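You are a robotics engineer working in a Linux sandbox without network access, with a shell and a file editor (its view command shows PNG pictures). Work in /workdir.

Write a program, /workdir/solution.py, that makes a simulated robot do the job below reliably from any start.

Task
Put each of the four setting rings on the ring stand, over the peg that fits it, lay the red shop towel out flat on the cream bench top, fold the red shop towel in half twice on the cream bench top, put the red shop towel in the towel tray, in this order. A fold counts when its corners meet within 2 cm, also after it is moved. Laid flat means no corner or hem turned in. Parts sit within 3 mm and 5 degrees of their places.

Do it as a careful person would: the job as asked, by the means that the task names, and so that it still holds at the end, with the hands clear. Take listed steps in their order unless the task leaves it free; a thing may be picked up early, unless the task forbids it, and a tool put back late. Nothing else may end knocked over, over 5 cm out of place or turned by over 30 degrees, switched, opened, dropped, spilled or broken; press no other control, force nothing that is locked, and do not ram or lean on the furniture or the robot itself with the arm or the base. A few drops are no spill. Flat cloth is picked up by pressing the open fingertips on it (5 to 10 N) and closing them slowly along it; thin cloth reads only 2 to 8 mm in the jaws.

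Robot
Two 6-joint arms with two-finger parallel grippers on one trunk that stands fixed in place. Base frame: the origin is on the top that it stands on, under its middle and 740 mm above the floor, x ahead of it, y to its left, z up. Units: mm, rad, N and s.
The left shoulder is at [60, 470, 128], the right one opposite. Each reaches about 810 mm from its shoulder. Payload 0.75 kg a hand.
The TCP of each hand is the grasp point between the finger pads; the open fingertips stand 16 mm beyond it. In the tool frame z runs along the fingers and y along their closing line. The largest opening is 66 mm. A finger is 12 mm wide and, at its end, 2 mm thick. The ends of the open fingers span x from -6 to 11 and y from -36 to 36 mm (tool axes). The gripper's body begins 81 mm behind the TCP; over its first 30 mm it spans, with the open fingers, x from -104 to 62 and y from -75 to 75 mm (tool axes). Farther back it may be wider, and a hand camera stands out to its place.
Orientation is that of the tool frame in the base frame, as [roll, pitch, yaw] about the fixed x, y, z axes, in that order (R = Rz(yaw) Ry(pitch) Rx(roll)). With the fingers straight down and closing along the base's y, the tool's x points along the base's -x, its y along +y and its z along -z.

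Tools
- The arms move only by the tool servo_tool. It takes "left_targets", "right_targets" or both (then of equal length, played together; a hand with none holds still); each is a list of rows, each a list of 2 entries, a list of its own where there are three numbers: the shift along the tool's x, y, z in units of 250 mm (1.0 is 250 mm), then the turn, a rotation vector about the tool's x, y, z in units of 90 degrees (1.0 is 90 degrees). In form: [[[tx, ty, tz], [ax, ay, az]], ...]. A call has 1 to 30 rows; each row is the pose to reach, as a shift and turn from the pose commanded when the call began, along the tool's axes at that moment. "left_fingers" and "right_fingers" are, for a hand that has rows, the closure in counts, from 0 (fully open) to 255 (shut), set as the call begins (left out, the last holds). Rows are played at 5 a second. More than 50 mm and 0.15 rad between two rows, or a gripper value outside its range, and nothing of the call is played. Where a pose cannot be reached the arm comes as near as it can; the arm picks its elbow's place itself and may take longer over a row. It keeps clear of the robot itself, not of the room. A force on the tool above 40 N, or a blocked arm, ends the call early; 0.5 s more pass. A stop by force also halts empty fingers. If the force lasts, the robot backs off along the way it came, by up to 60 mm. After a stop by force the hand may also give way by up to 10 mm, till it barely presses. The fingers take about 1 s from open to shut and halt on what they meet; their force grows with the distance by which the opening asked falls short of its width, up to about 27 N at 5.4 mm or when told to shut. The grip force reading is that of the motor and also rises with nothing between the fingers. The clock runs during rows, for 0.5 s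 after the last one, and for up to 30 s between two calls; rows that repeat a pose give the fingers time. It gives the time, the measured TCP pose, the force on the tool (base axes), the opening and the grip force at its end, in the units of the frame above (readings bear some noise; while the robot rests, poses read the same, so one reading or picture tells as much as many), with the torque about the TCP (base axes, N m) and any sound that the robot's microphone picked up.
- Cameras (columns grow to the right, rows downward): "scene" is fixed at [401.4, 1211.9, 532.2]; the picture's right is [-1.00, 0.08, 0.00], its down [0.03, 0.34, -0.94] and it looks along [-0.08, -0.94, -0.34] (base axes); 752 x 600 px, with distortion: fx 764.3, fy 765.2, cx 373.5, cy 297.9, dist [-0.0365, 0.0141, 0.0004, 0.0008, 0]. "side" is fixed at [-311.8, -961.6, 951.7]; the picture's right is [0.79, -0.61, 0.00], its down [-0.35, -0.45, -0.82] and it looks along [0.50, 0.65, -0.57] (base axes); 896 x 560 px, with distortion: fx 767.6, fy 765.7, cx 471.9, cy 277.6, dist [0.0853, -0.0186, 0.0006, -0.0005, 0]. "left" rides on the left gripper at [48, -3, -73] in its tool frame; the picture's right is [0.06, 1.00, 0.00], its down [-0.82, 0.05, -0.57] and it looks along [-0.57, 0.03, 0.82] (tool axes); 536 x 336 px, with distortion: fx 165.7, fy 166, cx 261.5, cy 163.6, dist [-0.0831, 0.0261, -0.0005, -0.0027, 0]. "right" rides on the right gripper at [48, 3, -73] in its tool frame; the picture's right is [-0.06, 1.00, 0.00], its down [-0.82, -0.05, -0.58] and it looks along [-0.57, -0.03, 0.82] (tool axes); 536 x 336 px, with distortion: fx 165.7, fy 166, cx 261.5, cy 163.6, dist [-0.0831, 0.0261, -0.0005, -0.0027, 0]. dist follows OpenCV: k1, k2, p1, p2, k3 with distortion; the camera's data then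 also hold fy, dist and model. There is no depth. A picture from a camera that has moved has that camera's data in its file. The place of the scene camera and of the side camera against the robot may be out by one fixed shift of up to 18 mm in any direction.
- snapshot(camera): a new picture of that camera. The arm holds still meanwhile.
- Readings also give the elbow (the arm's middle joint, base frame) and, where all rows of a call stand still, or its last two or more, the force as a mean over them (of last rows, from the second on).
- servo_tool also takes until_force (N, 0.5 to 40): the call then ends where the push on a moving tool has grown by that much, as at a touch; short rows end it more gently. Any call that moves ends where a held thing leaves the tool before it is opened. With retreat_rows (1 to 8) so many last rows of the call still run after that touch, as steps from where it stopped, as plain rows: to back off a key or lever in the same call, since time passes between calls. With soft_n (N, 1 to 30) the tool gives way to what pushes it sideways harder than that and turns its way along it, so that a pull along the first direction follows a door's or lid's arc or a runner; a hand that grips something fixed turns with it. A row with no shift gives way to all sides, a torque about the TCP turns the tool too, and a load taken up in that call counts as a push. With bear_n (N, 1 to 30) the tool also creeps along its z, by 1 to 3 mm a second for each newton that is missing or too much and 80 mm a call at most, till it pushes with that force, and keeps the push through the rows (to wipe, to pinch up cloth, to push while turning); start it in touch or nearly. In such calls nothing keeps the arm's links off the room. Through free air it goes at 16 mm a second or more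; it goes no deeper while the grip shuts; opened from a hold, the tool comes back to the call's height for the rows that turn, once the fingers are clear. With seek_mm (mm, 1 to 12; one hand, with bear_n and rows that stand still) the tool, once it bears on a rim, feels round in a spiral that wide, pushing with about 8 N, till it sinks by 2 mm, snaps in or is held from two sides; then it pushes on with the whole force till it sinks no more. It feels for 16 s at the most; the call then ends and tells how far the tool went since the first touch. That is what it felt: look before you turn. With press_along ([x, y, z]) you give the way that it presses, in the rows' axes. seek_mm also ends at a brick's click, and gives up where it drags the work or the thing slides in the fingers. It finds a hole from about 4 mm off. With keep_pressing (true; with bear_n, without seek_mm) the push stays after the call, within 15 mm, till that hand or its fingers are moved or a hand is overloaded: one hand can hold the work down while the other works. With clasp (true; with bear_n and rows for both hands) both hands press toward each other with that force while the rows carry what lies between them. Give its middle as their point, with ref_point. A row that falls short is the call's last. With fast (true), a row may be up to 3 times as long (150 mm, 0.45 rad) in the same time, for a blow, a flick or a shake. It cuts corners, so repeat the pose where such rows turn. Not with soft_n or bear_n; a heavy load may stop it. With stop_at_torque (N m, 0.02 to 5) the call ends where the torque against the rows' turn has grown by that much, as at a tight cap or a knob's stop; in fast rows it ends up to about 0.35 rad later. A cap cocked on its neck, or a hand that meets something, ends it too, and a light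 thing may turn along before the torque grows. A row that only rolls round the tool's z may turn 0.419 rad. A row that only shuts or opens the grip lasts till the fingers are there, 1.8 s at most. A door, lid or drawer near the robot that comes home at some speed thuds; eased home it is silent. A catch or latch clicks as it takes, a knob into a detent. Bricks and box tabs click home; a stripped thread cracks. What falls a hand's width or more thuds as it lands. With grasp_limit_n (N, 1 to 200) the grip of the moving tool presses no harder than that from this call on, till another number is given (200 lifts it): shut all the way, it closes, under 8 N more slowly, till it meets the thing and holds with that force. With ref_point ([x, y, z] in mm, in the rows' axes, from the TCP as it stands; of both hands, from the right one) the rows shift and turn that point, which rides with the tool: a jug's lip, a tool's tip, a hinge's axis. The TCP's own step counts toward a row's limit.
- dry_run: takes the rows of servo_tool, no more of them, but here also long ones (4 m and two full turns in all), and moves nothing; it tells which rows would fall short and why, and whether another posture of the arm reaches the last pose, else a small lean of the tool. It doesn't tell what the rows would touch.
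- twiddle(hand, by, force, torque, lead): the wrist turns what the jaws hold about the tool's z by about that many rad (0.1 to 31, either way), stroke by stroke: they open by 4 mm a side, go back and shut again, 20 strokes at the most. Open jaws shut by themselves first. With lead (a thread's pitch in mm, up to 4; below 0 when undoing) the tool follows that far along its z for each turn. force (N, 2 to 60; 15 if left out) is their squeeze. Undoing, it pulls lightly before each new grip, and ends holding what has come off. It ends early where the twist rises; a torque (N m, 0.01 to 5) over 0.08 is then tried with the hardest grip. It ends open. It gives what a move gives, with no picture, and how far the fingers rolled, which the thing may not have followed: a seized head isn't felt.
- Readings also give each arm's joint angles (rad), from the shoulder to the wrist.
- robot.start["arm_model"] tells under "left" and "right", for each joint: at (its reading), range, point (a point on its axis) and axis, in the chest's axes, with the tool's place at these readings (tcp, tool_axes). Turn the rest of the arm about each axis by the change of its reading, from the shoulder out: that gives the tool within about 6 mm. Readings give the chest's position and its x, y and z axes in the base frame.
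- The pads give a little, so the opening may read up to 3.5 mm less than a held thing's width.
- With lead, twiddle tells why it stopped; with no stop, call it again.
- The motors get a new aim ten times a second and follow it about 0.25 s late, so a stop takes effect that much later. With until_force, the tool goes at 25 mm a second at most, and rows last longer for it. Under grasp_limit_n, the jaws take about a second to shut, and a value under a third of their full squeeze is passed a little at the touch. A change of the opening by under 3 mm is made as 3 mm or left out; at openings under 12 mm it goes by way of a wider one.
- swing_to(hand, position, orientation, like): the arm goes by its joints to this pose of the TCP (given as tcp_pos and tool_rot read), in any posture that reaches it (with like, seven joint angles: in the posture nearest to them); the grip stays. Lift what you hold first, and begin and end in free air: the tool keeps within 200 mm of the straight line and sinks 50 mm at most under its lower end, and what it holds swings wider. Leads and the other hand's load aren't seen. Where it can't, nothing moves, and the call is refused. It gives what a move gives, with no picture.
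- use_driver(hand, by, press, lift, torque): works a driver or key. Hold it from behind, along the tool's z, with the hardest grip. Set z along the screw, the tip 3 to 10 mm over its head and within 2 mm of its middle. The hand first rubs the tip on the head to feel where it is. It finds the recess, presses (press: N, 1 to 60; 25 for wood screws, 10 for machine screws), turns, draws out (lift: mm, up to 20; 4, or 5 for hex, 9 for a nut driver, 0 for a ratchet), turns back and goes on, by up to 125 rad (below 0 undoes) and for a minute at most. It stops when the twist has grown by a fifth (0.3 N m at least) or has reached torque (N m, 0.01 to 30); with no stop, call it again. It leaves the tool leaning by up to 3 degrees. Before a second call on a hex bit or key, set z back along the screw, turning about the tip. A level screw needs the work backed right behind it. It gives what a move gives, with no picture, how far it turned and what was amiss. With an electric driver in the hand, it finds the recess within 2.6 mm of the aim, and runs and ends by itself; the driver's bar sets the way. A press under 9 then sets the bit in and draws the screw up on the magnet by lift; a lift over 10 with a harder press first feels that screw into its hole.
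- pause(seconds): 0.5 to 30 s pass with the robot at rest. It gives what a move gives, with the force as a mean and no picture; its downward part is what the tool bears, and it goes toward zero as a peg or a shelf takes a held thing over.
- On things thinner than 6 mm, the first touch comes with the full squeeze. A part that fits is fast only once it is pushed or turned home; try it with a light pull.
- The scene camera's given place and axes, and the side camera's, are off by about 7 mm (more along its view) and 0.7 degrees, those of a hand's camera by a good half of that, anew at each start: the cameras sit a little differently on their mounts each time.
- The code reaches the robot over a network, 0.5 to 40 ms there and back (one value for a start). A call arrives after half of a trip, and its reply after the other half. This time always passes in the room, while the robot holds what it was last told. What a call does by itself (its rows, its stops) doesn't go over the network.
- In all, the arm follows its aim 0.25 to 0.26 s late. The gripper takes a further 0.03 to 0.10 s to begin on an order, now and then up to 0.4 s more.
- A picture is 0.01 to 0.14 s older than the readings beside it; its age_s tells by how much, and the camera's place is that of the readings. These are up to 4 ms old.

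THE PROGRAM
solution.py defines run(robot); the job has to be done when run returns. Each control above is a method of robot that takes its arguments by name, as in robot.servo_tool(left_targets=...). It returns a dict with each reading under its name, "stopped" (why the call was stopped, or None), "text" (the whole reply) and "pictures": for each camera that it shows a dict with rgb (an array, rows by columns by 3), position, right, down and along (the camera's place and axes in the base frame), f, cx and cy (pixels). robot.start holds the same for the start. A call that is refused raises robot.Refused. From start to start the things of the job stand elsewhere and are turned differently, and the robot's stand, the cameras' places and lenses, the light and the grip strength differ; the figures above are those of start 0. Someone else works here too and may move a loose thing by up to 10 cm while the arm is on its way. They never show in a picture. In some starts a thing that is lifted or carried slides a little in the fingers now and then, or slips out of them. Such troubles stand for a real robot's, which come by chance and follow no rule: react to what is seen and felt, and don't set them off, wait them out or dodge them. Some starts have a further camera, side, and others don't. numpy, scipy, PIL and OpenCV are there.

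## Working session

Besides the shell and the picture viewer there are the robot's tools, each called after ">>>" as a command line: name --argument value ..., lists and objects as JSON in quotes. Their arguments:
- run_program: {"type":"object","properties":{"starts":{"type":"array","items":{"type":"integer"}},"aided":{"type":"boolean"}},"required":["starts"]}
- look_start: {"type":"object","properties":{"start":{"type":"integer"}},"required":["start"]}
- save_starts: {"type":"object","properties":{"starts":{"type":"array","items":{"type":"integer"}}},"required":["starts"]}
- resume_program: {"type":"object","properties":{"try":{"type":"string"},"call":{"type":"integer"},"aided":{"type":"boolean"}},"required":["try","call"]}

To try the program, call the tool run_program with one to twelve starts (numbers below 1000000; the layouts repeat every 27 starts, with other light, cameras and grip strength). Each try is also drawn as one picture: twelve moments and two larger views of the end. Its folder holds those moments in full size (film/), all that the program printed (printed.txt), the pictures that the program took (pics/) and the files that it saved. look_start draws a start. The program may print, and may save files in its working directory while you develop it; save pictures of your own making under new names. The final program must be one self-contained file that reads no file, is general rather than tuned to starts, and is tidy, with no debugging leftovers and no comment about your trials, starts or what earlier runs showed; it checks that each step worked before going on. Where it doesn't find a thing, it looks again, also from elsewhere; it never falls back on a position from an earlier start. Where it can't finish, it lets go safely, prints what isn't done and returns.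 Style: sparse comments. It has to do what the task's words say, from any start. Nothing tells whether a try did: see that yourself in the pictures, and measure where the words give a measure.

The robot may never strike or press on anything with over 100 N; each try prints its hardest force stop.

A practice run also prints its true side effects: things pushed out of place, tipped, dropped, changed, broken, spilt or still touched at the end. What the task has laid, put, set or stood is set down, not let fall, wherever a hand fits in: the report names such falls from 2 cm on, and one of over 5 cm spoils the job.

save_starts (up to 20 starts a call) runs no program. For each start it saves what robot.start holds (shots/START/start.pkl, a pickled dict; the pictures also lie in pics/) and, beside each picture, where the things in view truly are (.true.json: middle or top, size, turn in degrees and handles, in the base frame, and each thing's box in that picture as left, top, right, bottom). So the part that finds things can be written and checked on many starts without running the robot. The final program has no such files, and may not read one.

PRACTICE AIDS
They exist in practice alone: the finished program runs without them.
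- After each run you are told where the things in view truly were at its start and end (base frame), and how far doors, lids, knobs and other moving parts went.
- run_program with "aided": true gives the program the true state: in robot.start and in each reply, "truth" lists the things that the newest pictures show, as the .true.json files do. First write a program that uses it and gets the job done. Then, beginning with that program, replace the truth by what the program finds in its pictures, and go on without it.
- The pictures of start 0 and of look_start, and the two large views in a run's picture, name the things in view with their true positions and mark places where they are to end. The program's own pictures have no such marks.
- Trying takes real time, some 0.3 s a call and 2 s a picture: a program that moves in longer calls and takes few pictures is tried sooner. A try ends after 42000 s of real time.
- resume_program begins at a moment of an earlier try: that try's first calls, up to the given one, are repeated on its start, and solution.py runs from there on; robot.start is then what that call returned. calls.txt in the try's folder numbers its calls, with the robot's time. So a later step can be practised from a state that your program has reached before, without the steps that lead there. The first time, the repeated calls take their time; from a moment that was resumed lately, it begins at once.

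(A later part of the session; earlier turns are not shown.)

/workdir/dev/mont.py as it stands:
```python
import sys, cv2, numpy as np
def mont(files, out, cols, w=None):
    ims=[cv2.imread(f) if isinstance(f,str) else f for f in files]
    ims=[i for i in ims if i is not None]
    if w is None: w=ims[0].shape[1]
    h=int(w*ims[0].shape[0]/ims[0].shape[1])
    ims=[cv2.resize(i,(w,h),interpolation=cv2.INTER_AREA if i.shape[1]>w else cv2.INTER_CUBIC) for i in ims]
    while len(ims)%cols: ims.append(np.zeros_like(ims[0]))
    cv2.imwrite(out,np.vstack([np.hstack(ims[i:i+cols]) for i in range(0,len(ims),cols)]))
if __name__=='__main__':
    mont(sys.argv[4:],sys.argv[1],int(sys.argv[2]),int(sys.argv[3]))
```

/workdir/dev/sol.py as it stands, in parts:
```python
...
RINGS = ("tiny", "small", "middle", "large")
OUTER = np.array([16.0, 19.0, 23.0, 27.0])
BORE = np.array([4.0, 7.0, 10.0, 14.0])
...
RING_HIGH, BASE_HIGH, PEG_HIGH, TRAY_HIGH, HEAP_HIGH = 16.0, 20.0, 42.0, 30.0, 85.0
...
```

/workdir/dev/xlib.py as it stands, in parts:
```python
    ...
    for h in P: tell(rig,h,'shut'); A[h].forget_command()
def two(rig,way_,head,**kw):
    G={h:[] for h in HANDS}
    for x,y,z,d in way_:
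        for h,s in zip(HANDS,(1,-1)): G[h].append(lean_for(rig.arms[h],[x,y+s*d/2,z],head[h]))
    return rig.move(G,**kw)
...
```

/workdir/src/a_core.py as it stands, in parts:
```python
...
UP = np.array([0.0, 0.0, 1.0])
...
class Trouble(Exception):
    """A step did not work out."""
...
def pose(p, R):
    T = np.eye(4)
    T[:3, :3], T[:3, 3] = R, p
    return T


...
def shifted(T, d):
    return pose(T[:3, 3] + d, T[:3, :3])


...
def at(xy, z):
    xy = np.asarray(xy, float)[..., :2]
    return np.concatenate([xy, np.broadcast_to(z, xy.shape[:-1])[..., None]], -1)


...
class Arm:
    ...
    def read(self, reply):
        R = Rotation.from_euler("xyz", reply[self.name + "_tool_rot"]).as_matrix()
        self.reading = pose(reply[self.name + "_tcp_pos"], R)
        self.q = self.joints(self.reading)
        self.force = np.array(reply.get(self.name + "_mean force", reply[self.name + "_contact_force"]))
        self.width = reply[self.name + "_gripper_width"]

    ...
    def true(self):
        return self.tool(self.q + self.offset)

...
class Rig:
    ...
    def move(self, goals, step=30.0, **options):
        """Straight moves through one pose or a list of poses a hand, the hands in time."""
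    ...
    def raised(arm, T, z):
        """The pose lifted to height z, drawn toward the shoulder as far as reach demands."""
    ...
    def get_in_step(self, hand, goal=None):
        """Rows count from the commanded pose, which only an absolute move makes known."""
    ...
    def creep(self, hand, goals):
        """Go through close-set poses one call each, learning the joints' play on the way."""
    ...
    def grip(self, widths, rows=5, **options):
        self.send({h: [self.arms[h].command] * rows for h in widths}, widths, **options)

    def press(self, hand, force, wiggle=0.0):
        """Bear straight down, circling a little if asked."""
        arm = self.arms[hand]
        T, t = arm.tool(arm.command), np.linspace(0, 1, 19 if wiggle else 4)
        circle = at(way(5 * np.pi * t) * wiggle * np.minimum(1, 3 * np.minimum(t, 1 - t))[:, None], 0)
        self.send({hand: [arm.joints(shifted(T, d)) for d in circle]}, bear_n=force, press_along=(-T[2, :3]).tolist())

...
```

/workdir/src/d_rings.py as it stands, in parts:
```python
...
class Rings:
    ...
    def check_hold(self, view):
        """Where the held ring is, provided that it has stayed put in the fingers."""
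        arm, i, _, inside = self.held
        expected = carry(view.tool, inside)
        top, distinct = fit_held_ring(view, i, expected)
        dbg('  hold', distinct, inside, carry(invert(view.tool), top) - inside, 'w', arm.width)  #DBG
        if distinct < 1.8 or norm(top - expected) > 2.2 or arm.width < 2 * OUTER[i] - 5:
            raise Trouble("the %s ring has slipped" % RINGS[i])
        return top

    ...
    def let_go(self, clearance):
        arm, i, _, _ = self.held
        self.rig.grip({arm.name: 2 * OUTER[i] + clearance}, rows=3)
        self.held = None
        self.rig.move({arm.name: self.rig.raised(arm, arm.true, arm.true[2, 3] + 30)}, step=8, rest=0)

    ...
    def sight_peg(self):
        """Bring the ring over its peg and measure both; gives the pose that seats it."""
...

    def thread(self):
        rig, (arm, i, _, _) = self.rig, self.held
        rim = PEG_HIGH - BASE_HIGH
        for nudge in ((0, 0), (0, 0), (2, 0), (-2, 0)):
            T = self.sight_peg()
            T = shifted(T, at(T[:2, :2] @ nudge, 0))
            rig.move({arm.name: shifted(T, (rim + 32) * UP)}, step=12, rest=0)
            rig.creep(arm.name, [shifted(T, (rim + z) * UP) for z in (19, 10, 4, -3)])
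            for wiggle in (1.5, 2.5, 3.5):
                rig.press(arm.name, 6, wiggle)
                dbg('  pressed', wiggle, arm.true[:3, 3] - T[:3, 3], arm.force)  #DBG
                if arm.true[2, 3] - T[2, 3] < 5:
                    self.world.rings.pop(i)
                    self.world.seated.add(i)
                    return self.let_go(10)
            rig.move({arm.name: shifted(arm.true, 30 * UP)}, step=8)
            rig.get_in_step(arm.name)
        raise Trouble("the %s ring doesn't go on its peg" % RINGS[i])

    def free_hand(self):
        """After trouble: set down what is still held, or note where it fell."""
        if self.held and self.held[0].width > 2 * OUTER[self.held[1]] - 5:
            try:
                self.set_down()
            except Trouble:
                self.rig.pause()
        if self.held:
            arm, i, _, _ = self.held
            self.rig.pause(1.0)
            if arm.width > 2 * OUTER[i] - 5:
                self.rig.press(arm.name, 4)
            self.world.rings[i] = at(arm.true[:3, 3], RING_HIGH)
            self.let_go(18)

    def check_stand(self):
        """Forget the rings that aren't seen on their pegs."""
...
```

>>> run_program --starts '[0,9,21,3,14,7,2,12,15,5]' --aided true

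```text
start 0: the program ran to its end; ended at 316 s after 210 calls; force stops 0; side effects: none; picture: runs/021_start0/film.png
truly, at the start (base frame, mm): ring stand middle [487.0, 239.0, 21.0], turned 158.0 degrees; tiny setting ring middle [488.0, 97.0, 8.0], turned 14.0 degrees; small setting ring middle [294.0, -151.0, 8.0], turned 102.0 degrees; middle setting ring middle [648.0, -409.0, 8.0], turned -145.0 degrees; large setting ring middle [569.0, -43.0, 8.0], turned 83.0 degrees; red shop towel middle [337.0, 360.0, 19.0], its own corners [[314.0, 357.0, 1.0], [277.0, 303.0, 15.0], [287.0, 283.0, 11.0], [408.0, 411.0, 1.0]], 25% lying open; cream bench top top [335.0, 30.0, 0.0], turned -90.0 degrees; towel tray top [320.0, -320.0, 4.0], turned -90.0 degrees; towel tray middle [320.0, -320.0, 15.0], turned -90.0 degrees
truly, at the end (base frame, mm): ring stand middle [491.0, 237.0, 21.0], turned 158.0 degrees; tiny setting ring middle [576.0, 203.0, 28.0], turned 20.0 degrees; small setting ring middle [527.0, 223.0, 28.0], turned 108.0 degrees; middle setting ring middle [474.0, 244.0, 28.0], turned -103.0 degrees; large setting ring middle [413.0, 269.0, 28.0], turned 125.0 degrees; red shop towel middle [337.0, 360.0, 19.0], its own corners [[314.0, 357.0, 1.0], [277.0, 302.0, 17.0], [288.0, 283.0, 11.0], [408.0, 411.0, 1.0]], 24% lying open; cream bench top top [335.0, 30.0, 0.0], turned -90.0 degrees; towel tray top [320.0, -320.0, 4.0], turned -90.0 degrees; towel tray middle [320.0, -320.0, 15.0], turned -90.0 degrees
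{0, 1, 2, 3}

start 9: the program ran to its end; ended at 443 s after 278 calls; force stops 0; side effects: none; picture: runs/021_start9/film.png
truly, at the start (base frame, mm): ring stand middle [608.0, 155.0, 21.0], turned 114.0 degrees; tiny setting ring middle [588.0, -255.0, 8.0], turned 43.0 degrees; small setting ring middle [675.0, -354.0, 8.0], turned -114.0 degrees; middle setting ring middle [523.0, -487.0, 8.0], turned 120.0 degrees; large setting ring middle [344.0, -44.0, 8.0], turned 178.0 degrees; red shop towel middle [306.0, 323.0, 17.0], its own corners [[290.0, 316.0, 1.0], [248.0, 265.0, 19.0], [254.0, 259.0, 17.0], [340.0, 444.0, 1.0]], 25% lying open; cream bench top top [335.0, -70.0, 0.0], turned -90.0 degrees; towel tray top [320.0, -420.0, 4.0], turned -90.0 degrees; towel tray middle [320.0, -420.0, 15.0], turned -90.0 degrees
truly, at the end (base frame, mm): ring stand middle [610.0, 152.0, 21.0], turned 113.0 degrees; tiny setting ring middle [646.0, 67.0, 28.0], turned 128.0 degrees; small setting ring middle [626.0, 115.0, 28.0], turned -67.0 degrees; middle setting ring middle [602.0, 169.0, 28.0], turned -141.0 degrees; large setting ring middle [577.0, 229.0, 28.0], turned 144.0 degrees; red shop towel middle [306.0, 323.0, 17.0], its own corners [[290.0, 316.0, 1.0], [248.0, 265.0, 19.0], [254.0, 259.0, 17.0], [340.0, 444.0, 1.0]], 25% lying open; cream bench top top [335.0, -70.0, 0.0], turned -90.0 degrees; towel tray top [320.0, -420.0, 4.0], turned -90.0 degrees; towel tray middle [320.0, -420.0, 15.0], turned -90.0 degrees
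trouble stopped in row 9 (left hand): the held thing left the tool; the commanded pose is now the measured one
trouble can't get the small ring over its peg
{0, 1, 2, 3}

start 21: the program ran to its end; ended at 338 s after 224 calls; force stops 0; side effects: none; picture: runs/021_start21/film.png
truly, at the start (base frame, mm): ring stand middle [521.0, 284.0, 21.0], turned -60.0 degrees; tiny setting ring middle [607.0, 20.0, 8.0], turned -121.0 degrees; small setting ring middle [561.0, -173.0, 8.0], turned 176.0 degrees; middle setting ring middle [539.0, -287.0, 8.0], turned 64.0 degrees; large setting ring middle [554.0, -81.0, 8.0], turned -105.0 degrees; red shop towel middle [285.0, 348.0, 17.0], its own corners [[265.0, 345.0, 1.0], [212.0, 300.0, 18.0], [229.0, 296.0, 18.0], [356.0, 419.0, 1.0]], 26% lying open; cream bench top top [335.0, 30.0, 0.0], turned -90.0 degrees; towel tray top [320.0, -320.0, 4.0], turned -90.0 degrees; towel tray middle [320.0, -320.0, 15.0], turned -90.0 degrees
truly, at the end (base frame, mm): ring stand middle [521.0, 284.0, 21.0], turned -60.0 degrees; tiny setting ring middle [475.0, 363.0, 28.0], turned -15.0 degrees; small setting ring middle [501.0, 319.0, 28.0], turned -151.0 degrees; middle setting ring middle [530.0, 269.0, 28.0], turned 121.0 degrees; large setting ring middle [563.0, 211.0, 28.0], turned 66.0 degrees; red shop towel middle [285.0, 348.0, 17.0], its own corners [[265.0, 345.0, 1.0], [212.0, 300.0, 18.0], [229.0, 296.0, 18.0], [356.0, 419.0, 1.0]], 26% lying open; cream bench top top [335.0, 30.0, 0.0], turned -90.0 degrees; towel tray top [320.0, -320.0, 4.0], turned -90.0 degrees; towel tray middle [320.0, -320.0, 15.0], turned -90.0 degrees
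{0, 1, 2, 3}

start 3: the program ran to its end; ended at 302 s after 200 calls; force stops 0; side effects: none; picture: runs/021_start3/film.png
truly, at the start (base frame, mm): ring stand middle [570.0, 260.0, 21.0], turned 19.0 degrees; tiny setting ring middle [351.0, 41.0, 8.0], turned 4.0 degrees; small setting ring middle [543.0, -434.0, 8.0], turned 14.0 degrees; middle setting ring middle [579.0, -7.0, 8.0], turned 16.0 degrees; large setting ring middle [450.0, 118.0, 8.0], turned -154.0 degrees; red shop towel middle [306.0, 360.0, 16.0], its own corners [[279.0, 352.0, 1.0], [255.0, 291.0, 19.0], [257.0, 308.0, 21.0], [370.0, 458.0, 1.0]], 26% lying open; cream bench top top [335.0, 30.0, 0.0], turned -90.0 degrees; towel tray top [320.0, -320.0, 4.0], turned -90.0 degrees; towel tray middle [320.0, -320.0, 15.0], turned -90.0 degrees
truly, at the end (base frame, mm): ring stand middle [571.0, 260.0, 21.0], turned 19.0 degrees; tiny setting ring middle [484.0, 230.0, 28.0], turned 43.0 degrees; small setting ring middle [533.0, 247.0, 28.0], turned 163.0 degrees; middle setting ring middle [588.0, 266.0, 28.0], turned 77.0 degrees; large setting ring middle [651.0, 287.0, 28.0], turned -89.0 degrees; red shop towel middle [306.0, 360.0, 16.0], its own corners [[279.0, 352.0, 1.0], [255.0, 291.0, 19.0], [257.0, 308.0, 21.0], [370.0, 458.0, 1.0]], 26% lying open; cream bench top top [335.0, 30.0, 0.0], turned -90.0 degrees; towel tray top [320.0, -320.0, 4.0], turned -90.0 degrees; towel tray middle [320.0, -320.0, 15.0], turned -90.0 degrees
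trouble missed the tiny ring
trouble stopped in row 7 (left hand): the held thing left the tool; the commanded pose is now the measured one
{0, 1, 2, 3}

start 14: the program ran to its end; ended at 293 s after 193 calls; force stops 0; side effects: none; picture: runs/021_start14/film.png
truly, at the start (base frame, mm): ring stand middle [573.0, 317.0, 21.0], turned -172.0 degrees; tiny setting ring middle [362.0, -146.0, 8.0], turned 79.0 degrees; small setting ring middle [640.0, -104.0, 8.0], turned 159.0 degrees; middle setting ring middle [424.0, -32.0, 8.0], turned -3.0 degrees; large setting ring middle [457.0, 54.0, 8.0], turned -129.0 degrees; red shop towel middle [324.0, 411.0, 18.0], its own corners [[305.0, 405.0, 1.0], [264.0, 354.0, 17.0], [282.0, 340.0, 18.0], [361.0, 525.0, 1.0]], 25% lying open; cream bench top top [335.0, 30.0, 0.0], turned -90.0 degrees; towel tray top [320.0, -320.0, 4.0], turned -90.0 degrees; towel tray middle [320.0, -320.0, 15.0], turned -90.0 degrees
truly, at the end (base frame, mm): ring stand middle [575.0, 316.0, 21.0], turned -172.0 degrees; tiny setting ring middle [666.0, 329.0, 28.0], turned 145.0 degrees; small setting ring middle [615.0, 322.0, 28.0], turned -131.0 degrees; middle setting ring middle [557.0, 314.0, 28.0], turned 66.0 degrees; large setting ring middle [492.0, 305.0, 28.0], turned -92.0 degrees; red shop towel middle [324.0, 411.0, 18.0], its own corners [[305.0, 405.0, 1.0], [264.0, 354.0, 17.0], [282.0, 340.0, 18.0], [361.0, 525.0, 1.0]], 25% lying open; cream bench top top [335.0, 30.0, 0.0], turned -90.0 degrees; towel tray top [320.0, -320.0, 4.0], turned -90.0 degrees; towel tray middle [320.0, -320.0, 15.0], turned -90.0 degrees
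{0, 1, 2, 3}

start 7: the program ran to its end; ended at 478 s after 322 calls; force stops 0; side effects: none; picture: runs/021_start7/film.png
truly, at the start (base frame, mm): ring stand middle [527.0, 318.0, 21.0], turned 86.0 degrees; tiny setting ring middle [417.0, 4.0, 8.0], turned 16.0 degrees; small setting ring middle [631.0, -111.0, 8.0], turned 122.0 degrees; middle setting ring middle [618.0, -465.0, 8.0], turned -24.0 degrees; large setting ring middle [552.0, -157.0, 8.0], turned 102.0 degrees; red shop towel middle [273.0, 329.0, 19.0], its own corners [[255.0, 321.0, 1.0], [223.0, 259.0, 10.0], [207.0, 273.0, 7.0], [371.0, 427.0, 4.0]], 22% lying open; cream bench top top [335.0, 30.0, 0.0], turned -90.0 degrees; towel tray top [320.0, -320.0, 4.0], turned -90.0 degrees; towel tray middle [320.0, -320.0, 15.0], turned -90.0 degrees
truly, at the end (base frame, mm): ring stand middle [511.0, 279.0, 21.0], turned 88.0 degrees; tiny setting ring middle [508.0, 187.0, 28.0], turned 6.0 degrees; small setting ring middle [510.0, 239.0, 28.0], turned 109.0 degrees; middle setting ring middle [512.0, 297.0, 28.0], turned 88.0 degrees; large setting ring middle [515.0, 363.0, 28.0], turned 124.0 degrees; red shop towel middle [273.0, 329.0, 19.0], its own corners [[255.0, 321.0, 1.0], [223.0, 259.0, 10.0], [207.0, 273.0, 7.0], [371.0, 427.0, 4.0]], 22% lying open; cream bench top top [335.0, 30.0, 0.0], turned -90.0 degrees; towel tray top [320.0, -320.0, 4.0], turned -90.0 degrees; towel tray middle [320.0, -320.0, 15.0], turned -90.0 degrees
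trouble the small ring has moved
trouble stopped in row 6 (left hand): the held thing left the tool; the commanded pose is now the measured one
trouble the ring stand has moved
{0, 1, 2, 3}

start 2: the program ran to its end; ended at 315 s after 206 calls; force stops 0; side effects: none; picture: runs/021_start2/film.png
truly, at the start (base frame, mm): ring stand middle [343.0, 215.0, 21.0], turned 80.0 degrees; tiny setting ring middle [316.0, -70.0, 8.0], turned 58.0 degrees; small setting ring middle [495.0, -452.0, 8.0], turned 78.0 degrees; middle setting ring middle [520.0, -140.0, 8.0], turned 68.0 degrees; large setting ring middle [466.0, 15.0, 8.0], turned 126.0 degrees; red shop towel middle [325.0, 430.0, 17.0], its own corners [[296.0, 432.0, 1.0], [257.0, 374.0, 25.0], [294.0, 389.0, 15.0], [389.0, 520.0, 1.0]], 29% lying open; cream bench top top [285.0, 80.0, 0.0], turned -90.0 degrees; towel tray top [270.0, -270.0, 4.0], turned -90.0 degrees; towel tray middle [270.0, -270.0, 15.0], turned -90.0 degrees
truly, at the end (base frame, mm): ring stand middle [344.0, 213.0, 21.0], turned 79.0 degrees; tiny setting ring middle [327.0, 122.0, 28.0], turned 51.0 degrees; small setting ring middle [336.0, 174.0, 28.0], turned 113.0 degrees; middle setting ring middle [347.0, 231.0, 28.0], turned 84.0 degrees; large setting ring middle [359.0, 295.0, 28.0], turned 89.0 degrees; red shop towel middle [325.0, 430.0, 17.0], its own corners [[296.0, 432.0, 1.0], [257.0, 374.0, 25.0], [294.0, 389.0, 15.0], [389.0, 520.0, 1.0]], 29% lying open; cream bench top top [285.0, 80.0, 0.0], turned -90.0 degrees; towel tray top [270.0, -270.0, 4.0], turned -90.0 degrees; towel tray middle [270.0, -270.0, 15.0], turned -90.0 degrees
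trouble stopped in row 7 (left hand): the held thing left the tool; the commanded pose is now the measured one
{0, 1, 2, 3}

start 12: the program ran to its end; ended at 358 s after 222 calls; force stops 0; side effects: none; picture: runs/021_start12/film.png
truly, at the start (base frame, mm): ring stand middle [356.0, 209.0, 21.0], turned 67.0 degrees; tiny setting ring middle [425.0, -413.0, 8.0], turned 143.0 degrees; small setting ring middle [492.0, -37.0, 8.0], turned -123.0 degrees; middle setting ring middle [448.0, -207.0, 8.0], turned 24.0 degrees; large setting ring middle [394.0, -54.0, 8.0], turned -136.0 degrees; red shop towel middle [308.0, 477.0, 17.0], its own corners [[281.0, 460.0, 1.0], [249.0, 410.0, 25.0], [272.0, 445.0, 25.0], [355.0, 577.0, 1.0]], 26% lying open; cream bench top top [285.0, 80.0, 0.0], turned -90.0 degrees; towel tray top [270.0, -270.0, 4.0], turned -90.0 degrees; towel tray middle [270.0, -270.0, 15.0], turned -90.0 degrees
truly, at the end (base frame, mm): ring stand middle [356.0, 206.0, 21.0], turned 68.0 degrees; tiny setting ring middle [321.0, 121.0, 28.0], turned -169.0 degrees; small setting ring middle [341.0, 169.0, 28.0], turned -138.0 degrees; middle setting ring middle [363.0, 222.0, 28.0], turned 77.0 degrees; large setting ring middle [388.0, 284.0, 28.0], turned -166.0 degrees; red shop towel middle [308.0, 477.0, 17.0], its own corners [[281.0, 460.0, 1.0], [249.0, 410.0, 25.0], [272.0, 445.0, 25.0], [355.0, 577.0, 1.0]], 26% lying open; cream bench top top [285.0, 80.0, 0.0], turned -90.0 degrees; towel tray top [270.0, -270.0, 4.0], turned -90.0 degrees; towel tray middle [270.0, -270.0, 15.0], turned -90.0 degrees
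{0, 1, 2, 3}

start 15: the program ran to its end; ended at 259 s after 172 calls; force stops 0; side effects: none; picture: runs/021_start15/film.png
truly, at the start (base frame, mm): ring stand middle [294.0, 37.0, 21.0], turned 118.0 degrees; tiny setting ring middle [432.0, 148.0, 8.0], turned 42.0 degrees; small setting ring middle [487.0, -57.0, 8.0], turned 115.0 degrees; middle setting ring middle [557.0, -210.0, 8.0], turned -77.0 degrees; large setting ring middle [508.0, -344.0, 8.0], turned -176.0 degrees; red shop towel middle [280.0, 382.0, 17.0], its own corners [[258.0, 382.0, 1.0], [204.0, 349.0, 18.0], [221.0, 331.0, 17.0], [372.0, 470.0, 1.0]], 27% lying open; cream bench top top [335.0, 30.0, 0.0], turned -90.0 degrees; towel tray top [320.0, -320.0, 4.0], turned -90.0 degrees; towel tray middle [320.0, -320.0, 15.0], turned -90.0 degrees
truly, at the end (base frame, mm): ring stand middle [295.0, 35.0, 21.0], turned 118.0 degrees; tiny setting ring middle [338.0, -46.0, 28.0], turned 18.0 degrees; small setting ring middle [313.0, -1.0, 28.0], turned -176.0 degrees; middle setting ring middle [286.0, 50.0, 28.0], turned -148.0 degrees; large setting ring middle [256.0, 109.0, 28.0], turned -108.0 degrees; red shop towel middle [280.0, 382.0, 17.0], its own corners [[258.0, 382.0, 1.0], [204.0, 349.0, 18.0], [221.0, 331.0, 17.0], [372.0, 470.0, 1.0]], 27% lying open; cream bench top top [335.0, 30.0, 0.0], turned -90.0 degrees; towel tray top [320.0, -320.0, 4.0], turned -90.0 degrees; towel tray middle [320.0, -320.0, 15.0], turned -90.0 degrees
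{0, 1, 2, 3}

start 5: the program ran to its end; ended at 337 s after 220 calls; force stops 0; side effects: none; picture: runs/021_start5/film.png
truly, at the start (base frame, mm): ring stand middle [425.0, 207.0, 21.0], turned -159.0 degrees; tiny setting ring middle [403.0, 1.0, 8.0], turned -90.0 degrees; small setting ring middle [614.0, -466.0, 8.0], turned 121.0 degrees; middle setting ring middle [622.0, -362.0, 8.0], turned -3.0 degrees; large setting ring middle [412.0, -120.0, 8.0], turned 74.0 degrees; red shop towel middle [343.0, 358.0, 15.0], its own corners [[314.0, 357.0, 1.0], [281.0, 300.0, 24.0], [309.0, 297.0, 8.0], [411.0, 414.0, 1.0]], 30% lying open; cream bench top top [335.0, 30.0, 0.0], turned -90.0 degrees; towel tray top [320.0, -320.0, 4.0], turned -90.0 degrees; towel tray middle [320.0, -320.0, 15.0], turned -90.0 degrees
truly, at the end (base frame, mm): ring stand middle [426.0, 205.0, 21.0], turned -159.0 degrees; tiny setting ring middle [512.0, 238.0, 28.0], turned -43.0 degrees; small setting ring middle [464.0, 219.0, 28.0], turned -179.0 degrees; middle setting ring middle [410.0, 199.0, 28.0], turned 37.0 degrees; large setting ring middle [348.0, 176.0, 28.0], turned 149.0 degrees; red shop towel middle [343.0, 358.0, 15.0], its own corners [[314.0, 357.0, 1.0], [281.0, 300.0, 24.0], [309.0, 297.0, 8.0], [411.0, 414.0, 1.0]], 30% lying open; cream bench top top [335.0, 30.0, 0.0], turned -90.0 degrees; towel tray top [320.0, -320.0, 4.0], turned -90.0 degrees; towel tray middle [320.0, -320.0, 15.0], turned -90.0 degrees
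trouble missed the middle ring
{0, 1, 2, 3}
```

```bash
cd /workdir/runs; grep -v 'creep\|ring at' 021_start7/log.txt | sed -n '8,$p' | cut -c1-140; for r in 021_*; do echo -n "$r: "; grep pressed $r/log.txt | awk '{printf "%s ", $4}'; echo; done; grep -h "check stand" 021_*/log.txt | sed 's/np.float64//g'; grep -h "  hold" 021_*/log.txt | awk '{print $4}' | sort -n | head -5
```

```text
[66 75s] checkpoint 66
[71 100s] pick tiny left lean 5.00 share 0.99 shift [0.71 2.06 0.  ]
[76 107s]   width 30.90 D 32.00 [ 0.03 -0.43  1.25]
[78 110s]   hold 4.47 [-0.46  0.    1.76] [-0.11  0.15 -0.08] w 30.90
[78 110s]   stand [-0.2  -0.38 -0.  ] 56 0.98
[84 119s]   pressed 1.50 [0.16 0.34 0.06] [-3.2  0.5 15.1]
[93 133s] pick small right lean 30.00 share 0.99 shift [-0.29 -0.13  0.  ]
[98 140s]   width 37.30 D 38.00 [-1.09  0.86  0.27]
[101 146s]   set down [-0.55  0.4   0.51]
[110 161s] pick small left lean 0.00 share 0.00 shift [0. 0. 0.]
[110 161s] TROUBLE the small ring has moved
[115 170s] pick middle right lean 0.00 share 0.89 shift [ 0.74 -0.11  0.  ]
[120 177s]   width 45.20 D 46.00 [-0.75  0.74 -0.79]
[123 186s]   set down [ 0.89  0.76 -2.19]
[132 201s] pick middle left lean 0.00 share 0.95 shift [ 0.06 -0.51  0.  ]
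[137 207s]   width 45.40 D 46.00 [ 0.57 -1.2   1.31]
[139 212s]   hold 2.70 [-0.56  0.    1.19] [ 0.34 -0.17  0.24] w 45.40
[139 212s]   stand [ 0.38 -0.19  0.  ] 51 0.91
[145 222s]   pressed 1.50 [0.11 0.61 0.47] [-2.7  1.   8.8]
[154 236s] pick large right lean 5.00 share 0.96 shift [-0.07  0.06  0.  ]
[159 242s]   width 52.40 D 54.00 [-0.44 -0.01 -2.12]
[162 249s]   set down [ 1.05  0.2  -1.98]
[171 265s] pick large left lean 0.00 share 0.97 shift [-0.2   0.13  0.  ]
[176 271s]   width 53.20 D 54.00 [-0.16  0.15  0.99]
[177 274s] TROUBLE stopped in row 6 (left hand): the held thing left the tool; the commanded pose is now the measured one
[186 286s] pick small left lean 0.00 share 0.97 shift [0.2  0.35 0.  ]
[191 292s]   width 36.60 D 38.00 [ 0.76 -1.52 -0.62]
[193 296s]   hold 3.02 [-0.77  0.    3.11] [ 0.36 -0.02  0.25] w 36.60
[193 296s]   stand [ 0.6  -0.09 -0.  ] 51 0.98
[199 306s]   pressed 1.50 [ 0.16 -1.41 18.33] [-3.7  1.8 13.2]
[200 310s]   pressed 2.50 [ 0.29 -0.42 13.21] [-2.1  3.2  8.6]
[201 315s]   pressed 3.50 [ 0.49 -0.43 11.28] [-0.4  1.3  8.9]
[205 319s]   hold 3.09 [-0.77  0.    3.11] [-0.11  0.15 -0.08] w 36.10
[205 319s]   stand [-2.19  8.2  -0.05] 17 0.30
[205 319s] TROUBLE the ring stand has moved
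[208 324s]   set down [ 0.61 -0.27 -0.6 ]
[275 402s] look_around []
[279 413s] pick large left lean 0.00 share 0.97 shift [-0.19  0.28  0.  ]
[284 419s]   width 51.90 D 54.00 [ 0.45 -0.19  0.56]
[286 423s]   hold 2.48 [-0.44  0.    1.94] [ 0.94 -0.21  0.64] w 51.80
[286 423s]   stand [-0.8   0.32 -0.01] 73 0.76
[292 433s]   pressed 1.50 [0.39 1.03 6.44] [-1.1  1.4  4.3]
[293 437s]   pressed 2.50 [0.3  0.9  1.04] [-1.7  2.1  8.7]
[301 448s] pick small left lean 0.00 share 0.99 shift [ 0.43 -0.02  0.  ]
[306 455s]   width 36.10 D 38.00 [1.44 1.13 0.22]
[308 458s]   hold 2.92 [-1.44 -0.    2.28] [-0.24 -0.13 -0.17] w 36.10
[308 458s]   stand [ 1.23 -1.23 -0.  ] 47 0.94
[314 468s]   pressed 1.50 [-0.11  0.18  0.01] [-2.5  1.2 11. ]
[320 476s] check stand 0.72 [np.float64(0.0), np.float64(0.0), np.float64(0.0), np.float64(0.0)]
[322 478s]   truth tiny [ 0.21 -0.06  0.  ] tilt 0 stand [511.0, 279.0, 21.0] 88.00
[322 478s]   truth small [ 0.4  -0.02  0.  ] tilt 0 stand [511.0, 279.0, 21.0] 88.00
[322 478s]   truth middle [0.37 0.01 0.  ] tilt 0 stand [511.0, 279.0, 21.0] 88.00
[322 478s]   truth large [1.07 0.05 0.  ] tilt 0 stand [511.0, 279.0, 21.0] 88.00
[322 478s] checkpoint 322
021_start0: 1.50 1.50 2.50 1.50 2.50 1.50 
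021_start12: 1.50 1.50 2.50 1.50 1.50 2.50 3.50 1.50 
021_start14: 1.50 2.50 1.50 1.50 2.50 1.50 
021_start15: 1.50 1.50 1.50 1.50 
021_start2: 1.50 1.50 1.50 1.50 
021_start21: 1.50 1.50 1.50 1.50 
021_start3: 1.50 1.50 1.50 2.50 1.50 
021_start5: 1.50 1.50 1.50 1.50 
021_start7: 1.50 1.50 1.50 2.50 3.50 1.50 2.50 1.50 
021_start9: 1.50 2.50 3.50 1.50 1.50 1.50 1.50 2.50 3.50 1.50 2.50 3.50 1.50 
[208 313s] check stand 0.89 [(0.0), (0.0), (0.0), (0.0)]
[220 355s] check stand 0.66 [(0.0), (0.0), (0.0), (0.0)]
[191 290s] check stand 0.84 [(0.0), (0.0), (0.0), (0.0)]
[170 256s] check stand 0.88 [(0.0), (0.0), (0.0), (0.0)]
[204 312s] check stand 0.83 [(0.0), (0.0), (0.0), (0.0)]
[222 336s] check stand 0.87 [(0.0), (0.0), (0.0), (0.0)]
[198 299s] check stand 0.84 [(0.0), (0.0), (0.0), (0.0)]
[218 334s] check stand 0.74 [(0.0), (0.0), (0.0), (0.0)]
[320 476s] check stand 0.72 [(0.0), (0.0), (0.0), (0.0)]
[276 440s] check stand 0.71 [(0.0), (0.0), (0.0), (0.0)]
1.88
2.06
2.25
2.31
2.38
```

```bash
cd /workdir/runs; grep -v 'ring at' 021_start9/log.txt | sed -n '8,$p' | grep -B1 'pressed\|stand \[\|TROU\|lean' | grep -v '^--\|truth' | cut -c1-120 | head -60; grep -h pressed 021_start{0,12,14,3}/log.txt | cut -c1-100
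```

```text
[66 75s] checkpoint 66
[70 92s] pick tiny right lean 5.00 share 0.92 shift [-0.16  0.07  0.  ]
[78 106s]   set down [-0.42  0.2   2.58]
[87 123s] pick tiny left lean 35.00 share 0.90 shift [-0.43  0.6   0.  ]
[92 130s]   width 30.20 D 32.00 [-0.63 -1.42  0.55]
[93 132s] TROUBLE stopped in row 9 (left hand): the held thing left the tool; the commanded pose is now the measured one
[103 147s] pick small right lean 30.00 share 0.88 shift [ 0.02 -0.42  0.  ]
[112 164s]   set down [-0.32  0.89  2.56]
[121 180s] pick small left lean 25.00 share 0.97 shift [-0.52 -0.06  0.  ]
[128 192s]   hold 3.62 [-3.3   0.    3.43] [-0.09  0.65 -0.09] w 36.50
[128 192s]   stand [ 0.94 -0.24  0.01] 67 0.82
[133 197s]     creep [0.8  1.17 3.61] 0.36 F [-0.1 -0.1 -2.5]
[134 201s]   pressed 1.50 [ 5.21 -1.82 20.27] [ 4.1 -2.8 10.3]
[135 205s]   pressed 2.50 [ 5.6  -1.71 20.17] [ 2.9 -1.5  9.8]
[136 210s]   pressed 3.50 [ 5.8  -1.71 20.37] [ 5.6 -3.   9.4]
[138 212s] TROUBLE can't get the small ring over its peg
[141 217s]   set down [-0.76  1.35  2.01]
[150 230s] pick middle right lean 0.00 share 0.77 shift [-0.35 -0.02  0.  ]
[159 246s]   set down [ 0.39 -0.14  3.13]
[168 263s] pick middle left lean 20.00 share 0.99 shift [-0.45  0.38  0.  ]
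[175 275s]   hold 3.03 [-2.73 -0.    3.67] [0.02 0.32 0.  ] w 44.80
[175 275s]   stand [1.08 0.08 0.01] 44 0.96
[180 280s]     creep [-0.75  0.23 -0.58] 0.38 F [-6.4  1.5 -0.2]
[181 284s]   pressed 1.50 [ 1.09 -0.   -1.27] [-2.3  1.5 13.8]
[191 306s] pick large left lean 5.00 share 0.96 shift [ 0.92 -1.08  0.  ]
[198 317s]   hold 2.68 [-0.81 -0.    2.61] [-0.1   0.48 -0.09] w 53.50
[198 317s]   stand [ 2.19 -0.94 -0.01] 62 0.93
[203 322s]     creep [ 0.39  0.7  -2.12] 0.33 F [ 7.3 -4.  -2.1]
[204 326s]   pressed 1.50 [ 0.58  0.96 -0.53] [ 0.9  0.8 12. ]
[212 339s] pick tiny left lean 35.00 share 0.99 shift [-0.57  0.98  0.  ]
[219 349s]   hold 3.40 [-3.3   0.    6.02] [0.15 0.32 0.1 ] w 30.20
[219 349s]   stand [-2.03  1.49 -0.01] 50 0.67
[224 355s]     creep [ 0.97 -0.17 -0.85] 0.42 F [ 1.5 -1.  11.8]
[225 359s]   pressed 1.50 [ 0.1   0.08 -1.44] [ 3.5 -2.7  9.9]
[233 370s] pick small left lean 30.00 share 0.99 shift [-1.29  0.97  0.  ]
[240 380s]   hold 3.26 [-2.3   0.    4.96] [0.56 0.62 0.38] w 36.20
[240 380s]   stand [0.3 0.1 0. ] 44 0.72
[245 384s]     creep [ 0.66 -0.45  0.81] 0.35 F [ 2.5 -1.  -2.1]
[246 389s]   pressed 1.50 [ 1.25 -1.5  19.19] [-0.8  2.   9.9]
[247 393s]   pressed 2.50 [ 2.05 -1.78 18.59] [-4.8  4.8  8.6]
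[248 397s]   pressed 3.50 [ 1.85 -1.48 16.99] [-3.4  4.9  9.1]
[252 401s]   hold 1.88 [-2.3   0.    4.96] [0.44 0.78 0.28] w 36.20
[252 401s]   stand [ 1.68 -1.16 -0.  ] 52 0.75
[257 407s]     creep [ 0.28 -0.22 -1.84] 0.28 F [ 1.7 -1.7  1.1]
[258 411s]   pressed 1.50 [ 0.35  0.2  12.16] [-1.6  2.4  9.9]
[259 415s]   pressed 2.50 [ 0.76  0.   11.46] [-0.4  2.4 10.2]
[260 420s]   pressed 3.50 [ 0.86 -0.19  9.46] [-0.8  1.6  6.5]
[264 424s]   hold 3.84 [-2.3   0.    4.96] [0.84 0.76 0.56] w 36.00
[264 424s]   stand [-1.28 -1.13 -0.01] 45 0.74
[269 429s]     creep [-0.11  0.16  2.92] 0.19 F [ 2.6 -0.4  0.6]
[270 433s]   pressed 1.50 [ 0.64 -0.67  3.62] [ 2.  -1.8  8.2]
[276 440s] check stand 0.71 [np.float64(0.0), np.float64(0.0), np.float64(0.0), np.float64(0.0)]
[83 110s]   pressed 1.50 [ 0.47 -0.06  0.32] [ 0.3  1.9 10.1]
[122 172s]   pressed 1.50 [-0.7   0.77 11.23] [-0.3  0.8 11.9]
[123 177s]   pressed 2.50 [-0.68  0.76  2.92] [-1.3  0.7  1.8]
[162 241s]   pressed 1.50 [-0.13  0.18  7.  ] [-2.4  0.4  3.5]
[163 245s]   pressed 2.50 [ 0.07 -0.14  0.72] [-3.7  0.8 15.2]
[202 306s]   pressed 1.50 [-1.04  0.57  0.4 ] [-4.   1.6 17. ]
[100 146s]   pressed 1.50 [-1.17  0.72  0.78] [-1.8  2.   8.6]
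[139 211s]   pressed 1.50 [0.69 0.84 7.51] [-0.2  1.1  3. ]
[140 216s]   pressed 2.50 [0.69 0.87 0.58] [-2.5  1.8 17.3]
[179 282s]   pressed 1.50 [0.4  1.04 1.01] [-3.2  2.7 17. ]
[202 325s]   pressed 1.50 [ 0.09  0.07 19.84] [-1.9  1.3  4.9]
[203 330s]   pressed 2.50 [ 0.53  0.74 11.06] [-1.8  2.   4. ]
[204 334s]   pressed 3.50 [0.58 0.79 7.72] [-3.   3.1  6. ]
[214 348s]   pressed 1.50 [0.91 0.76 2.61] [-1.4  1.4  5.4]
[84 119s]   pressed 1.50 [-0.89 -0.53 11.72] [ 1.9 -0.3  1. ]
[85 123s]   pressed 2.50 [-0.03 -0.97  1.33] [-3.6  0.9  5.8]
[124 187s]   pressed 1.50 [-0.08  0.15  0.61] [-4.3  0.6 14.5]
[163 250s]   pressed 1.50 [ 0.54 -0.27 10.76] [-2.4  0.2  9.4]
[164 254s]   pressed 2.50 [ 0.47 -0.45  4.66] [-2.5  0.9  5.6]
[185 284s]   pressed 1.50 [-0.22  0.75  0.1 ] [-3.3  0.4 16.7]
[128 195s]   pressed 1.50 [ 0.2  -0.14  0.34] [ 0.1 -0.9  3.5]
[149 227s]   pressed 1.50 [-0.39 -0.37  0.45] [-3.3  0.1 13.7]
[170 257s]   pressed 1.50 [-0.31 -0.15  9.57] [-2.5  2.6  4.5]
[171 261s]   pressed 2.50 [ 0.15 -0.48  0.48] [-1.9  1.2  7.2]
[192 293s]   pressed 1.50 [-0.46  0.44  1.07] [-1.3  0.3 12.2]
```

```bash
cd /workdir; python3 - <<'E'
s=open('src/d_rings.py').read()
a=s.index('    def thread'); b=s.index('    def free_hand')
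s=s[:a]+'''    def thread(self):
        rig, (arm, i, _, _) = self.rig, self.held
        T, rim = self.sight_peg(), PEG_HIGH - BASE_HIGH
        rig.move({arm.name: shifted(T, (rim + 32) * UP)}, step=12, rest=0)
        rig.creep(arm.name, [shifted(T, (rim + z) * UP) for z in (19, 10, 4, -2)])
        for wiggle, enough in ((1.5, 4), (2.5, 13), (3.0, 17)):
            rig.press(arm.name, 7.5, wiggle)
            short = arm.true[2, 3] - T[2, 3]
            dbg('  pressed', wiggle, arm.true[:3, 3] - T[:3, 3], arm.force)  #DBG
            if short < enough:
                break
        else:
            rig.move({arm.name: shifted(arm.true, 25 * UP)}, step=8)
            rig.get_in_step(arm.name)
            raise Trouble("the %s ring doesn't go on its peg" % RINGS[i])
        self.let_go(10)
        self.world.rings.pop(i)
        if short > 4:
            self.push_home(arm, i, pose(at(arm.true[:3, 3], T[2, 3]), T[:3, :3]))
        self.world.seated.add(i)

    def push_home(self, arm, i, seat):
        """Press on the ring's face on both sides of the peg, which also tells its height."""
        rig, face = self.rig, shifted(seat, (RING_HIGH - 2.5) * UP)
        rig.get_in_step(arm.name, shifted(face, 45 * UP))
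        rig.grip({arm.name: OUTER[i] + BORE[i]}, rows=3)
        rig.creep(arm.name, [shifted(face, z * UP) for z in (30, 20)])
        rig.press(arm.name, 6)
        short = arm.true[2, 3] - face[2, 3]
        dbg('  pushed home', short)  #DBG
        rig.move({arm.name: rig.raised(arm, arm.true, face[2, 3] + 30)}, step=8, rest=0)
        if short > 5:
            raise Trouble("the %s ring sits high on its peg" % RINGS[i])

'''+s[b:]
s=s.replace("if distinct < 1.8 or","if distinct < 1.6 or")
open('src/d_rings.py','w').write(s)
E
sed -n 1,200p dev/x_c12.py | head -80; ls runs/021_start0/*.pkl; cat dev/x_c5.py | head -40
```

```text
def run(robot):
    rig,_=restore(robot,Rig,Arm,'011_start10/ck_125'); 
    for a in rig.arms.values(): a.read(robot.start); a.forget_command()
    def pic(n):
        for h in HANDS: v=rig.look(h); show(n+h,cv2.resize(v.rgb[40:260,151:371],None,fx=2,fy=2,interpolation=cv2.INTER_CUBIC))
        tw()
    pic('a'); rig.grip({h:30 for h in HANDS}); pic('b'); rig.move({h:shifted(rig.arms[h].true,[0,0,30]) for h in HANDS}); pic('c')
    rig.move({h:shifted(rig.arms[h].true,[0,0,70]) for h in HANDS}); pic('d'); snap('scene'); rig.grip({h:66 for h in HANDS}); pic('e')
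runs/021_start0/ck_210.pkl
runs/021_start0/ck_66.pkl
runs/021_start0/ck_last.pkl
runs/021_start0/views.pkl
def run(robot):
    rig,_=restore(robot,Rig,Arm,'010_start10/ck_113'); L=rig.arms['left']; Rr=rig.arms['right']
    t0=time.time(); C=tw(); a,b=C[3,:2],C[1,:2]; u=unit(a-b)
    P={'left':a-u*18+[-8,0],'right':b+u*22+[-8,0]}
    hd={'left':bearing(-u),'right':bearing(u)}
    pinch2(rig,P,hd)
    head={'left':-np.pi/2,'right':np.pi/2}
    two(rig,[(330,0,100,310),(250,0,290,330)],head); snap('scene'); tw()
    for d in (350,370,385,400):
        two(rig,[(250,0,290,d)],head,step=8,rest=3)
        for h in HANDS: tell(rig,h,'stretch %d'%d)
        if abs(L.force[1])>12: break
    snap('scene','side'); tw(); checkpoint(rig); d-=8
    two(rig,[(120,0,260,d),(140,0,190,d),(260,0,70,d),(400,0,30,d),(430,0,10,d)],head); snap('scene')
    rig.grip({h:30 for h in HANDS}); rig.move({h:shifted(rig.arms[h].true,[0,0,100]) for h in HANDS})
    rig.travel({'left':rest_pose(L)})
    topview(rig,'right',[300,0],'laid'); snap('scene'); dbg('real',time.time()-t0); checkpoint(rig)
```

```bash
cd /workdir; tail -5 runs/013_start10/log.txt | cut -c1-200; ls runs/013_start10 runs/012_start10; cat dev/x_c8.py; sed -i 's/^def two(/def rest_pose(a): return pose(a.shoulder*[1,1,0]+[260,0,280],attitude(0.0))\ndef two(/' dev/xlib.py; python3 dev/mont.py /tmp/m.png 2 600 $(ls runs/013_start10/[0-9]*.png) $(ls runs/013_start10/pics/*scene.png | tail -1)
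```

```text
[170 249s] towel [[115, -133, 1], [402, -128, 1], [405, 181, 3], [98, 168, 1]] open 0.92 top 17.00
[172 270s] towel [[115, -133, 1], [402, -128, 1], [405, 181, 3], [98, 168, 1]] open 0.92 top 17.00
[172 270s] {'centre': [255.0, 23.0, 2.0], 'corners': [[115.0, -133.0, 1.0], [402.0, -128.0, 1.0], [405.0, 181.0, 3.0], [98.0, 168.0, 1.0]], 'top_z': 17.0, 'own_corners': [[115.0, -133.0, 1.0], [402.0,
[181 285s] checkpoint 181
runs/012_start10:
0168_laid.png
calls.txt
ck_152.pkl
ck_155.pkl
ck_169.pkl
ck_last.pkl
film
film.png
log.txt
pics
printed.txt
solution.py
views.pkl

runs/013_start10:
0174_c0.png
0176_c1.png
0179_c2.png
0181_c3.png
calls.txt
ck_181.pkl
ck_last.pkl
film
film.png
log.txt
pics
printed.txt
solution.py
views.pkl
def run(robot):
    rig,_=restore(robot,Rig,Arm,'013_start10/ck_181'); L=rig.arms['left']; Rr=rig.arms['right']
    snap('side'); C=tw()[:,:2]+[-1.5,1]
    def site(i,j,t,inner,opening,mode,name,h='left'):
        snap('side'); C=tw()[:,:2]+[-1.5,1]; a=rig.arms[h]
        u=unit(C[j]-C[i]); n=np.array([-u[1],u[0]]); n*=np.sign(n@(C.mean(0)-C[i]))
        e=C[i]+u*t; p=e+n*(inner-opening/2); hd=near_heading(a,p,bearing(u))
        pinch(rig,h,p,hd,opening); R=attitude(hd)
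        tip=lambda q,z: pose(at(q,z+TIP),R)
        rig.move({h:tip(p,30)},step=10); v=rig.look(h); tell(rig,h,name); show(name+'a',cv2.resize(v.rgb[60:200,191:331],None,fx=3,fy=3,interpolation=cv2.INTER_CUBIC))
        rig.move({h:tip(p,6)},step=10)
        if mode=='press':
            rig.grip({h:0},rows=4,bear_n=5); rig.grip({h:opening+4},rows=6,bear_n=5); a.forget_command()
        else: rig.grip({h:30})
        rig.move({h:tip(p,50)},step=15,widths=None); rig.grip({h:66}); v=rig.look(h); show(name+'b',cv2.resize(v.rgb[30:170,191:331],None,fx=3,fy=3,interpolation=cv2.INTER_CUBIC)); snap('side'); tw()
    site(2,1,60,8,24,'open','v1'); site(2,1,140,14,30,'open','v2'); site(2,3,70,20,36,'open','v3'); site(2,3,170,36,30,'press','v4')
    snap('scene')
```

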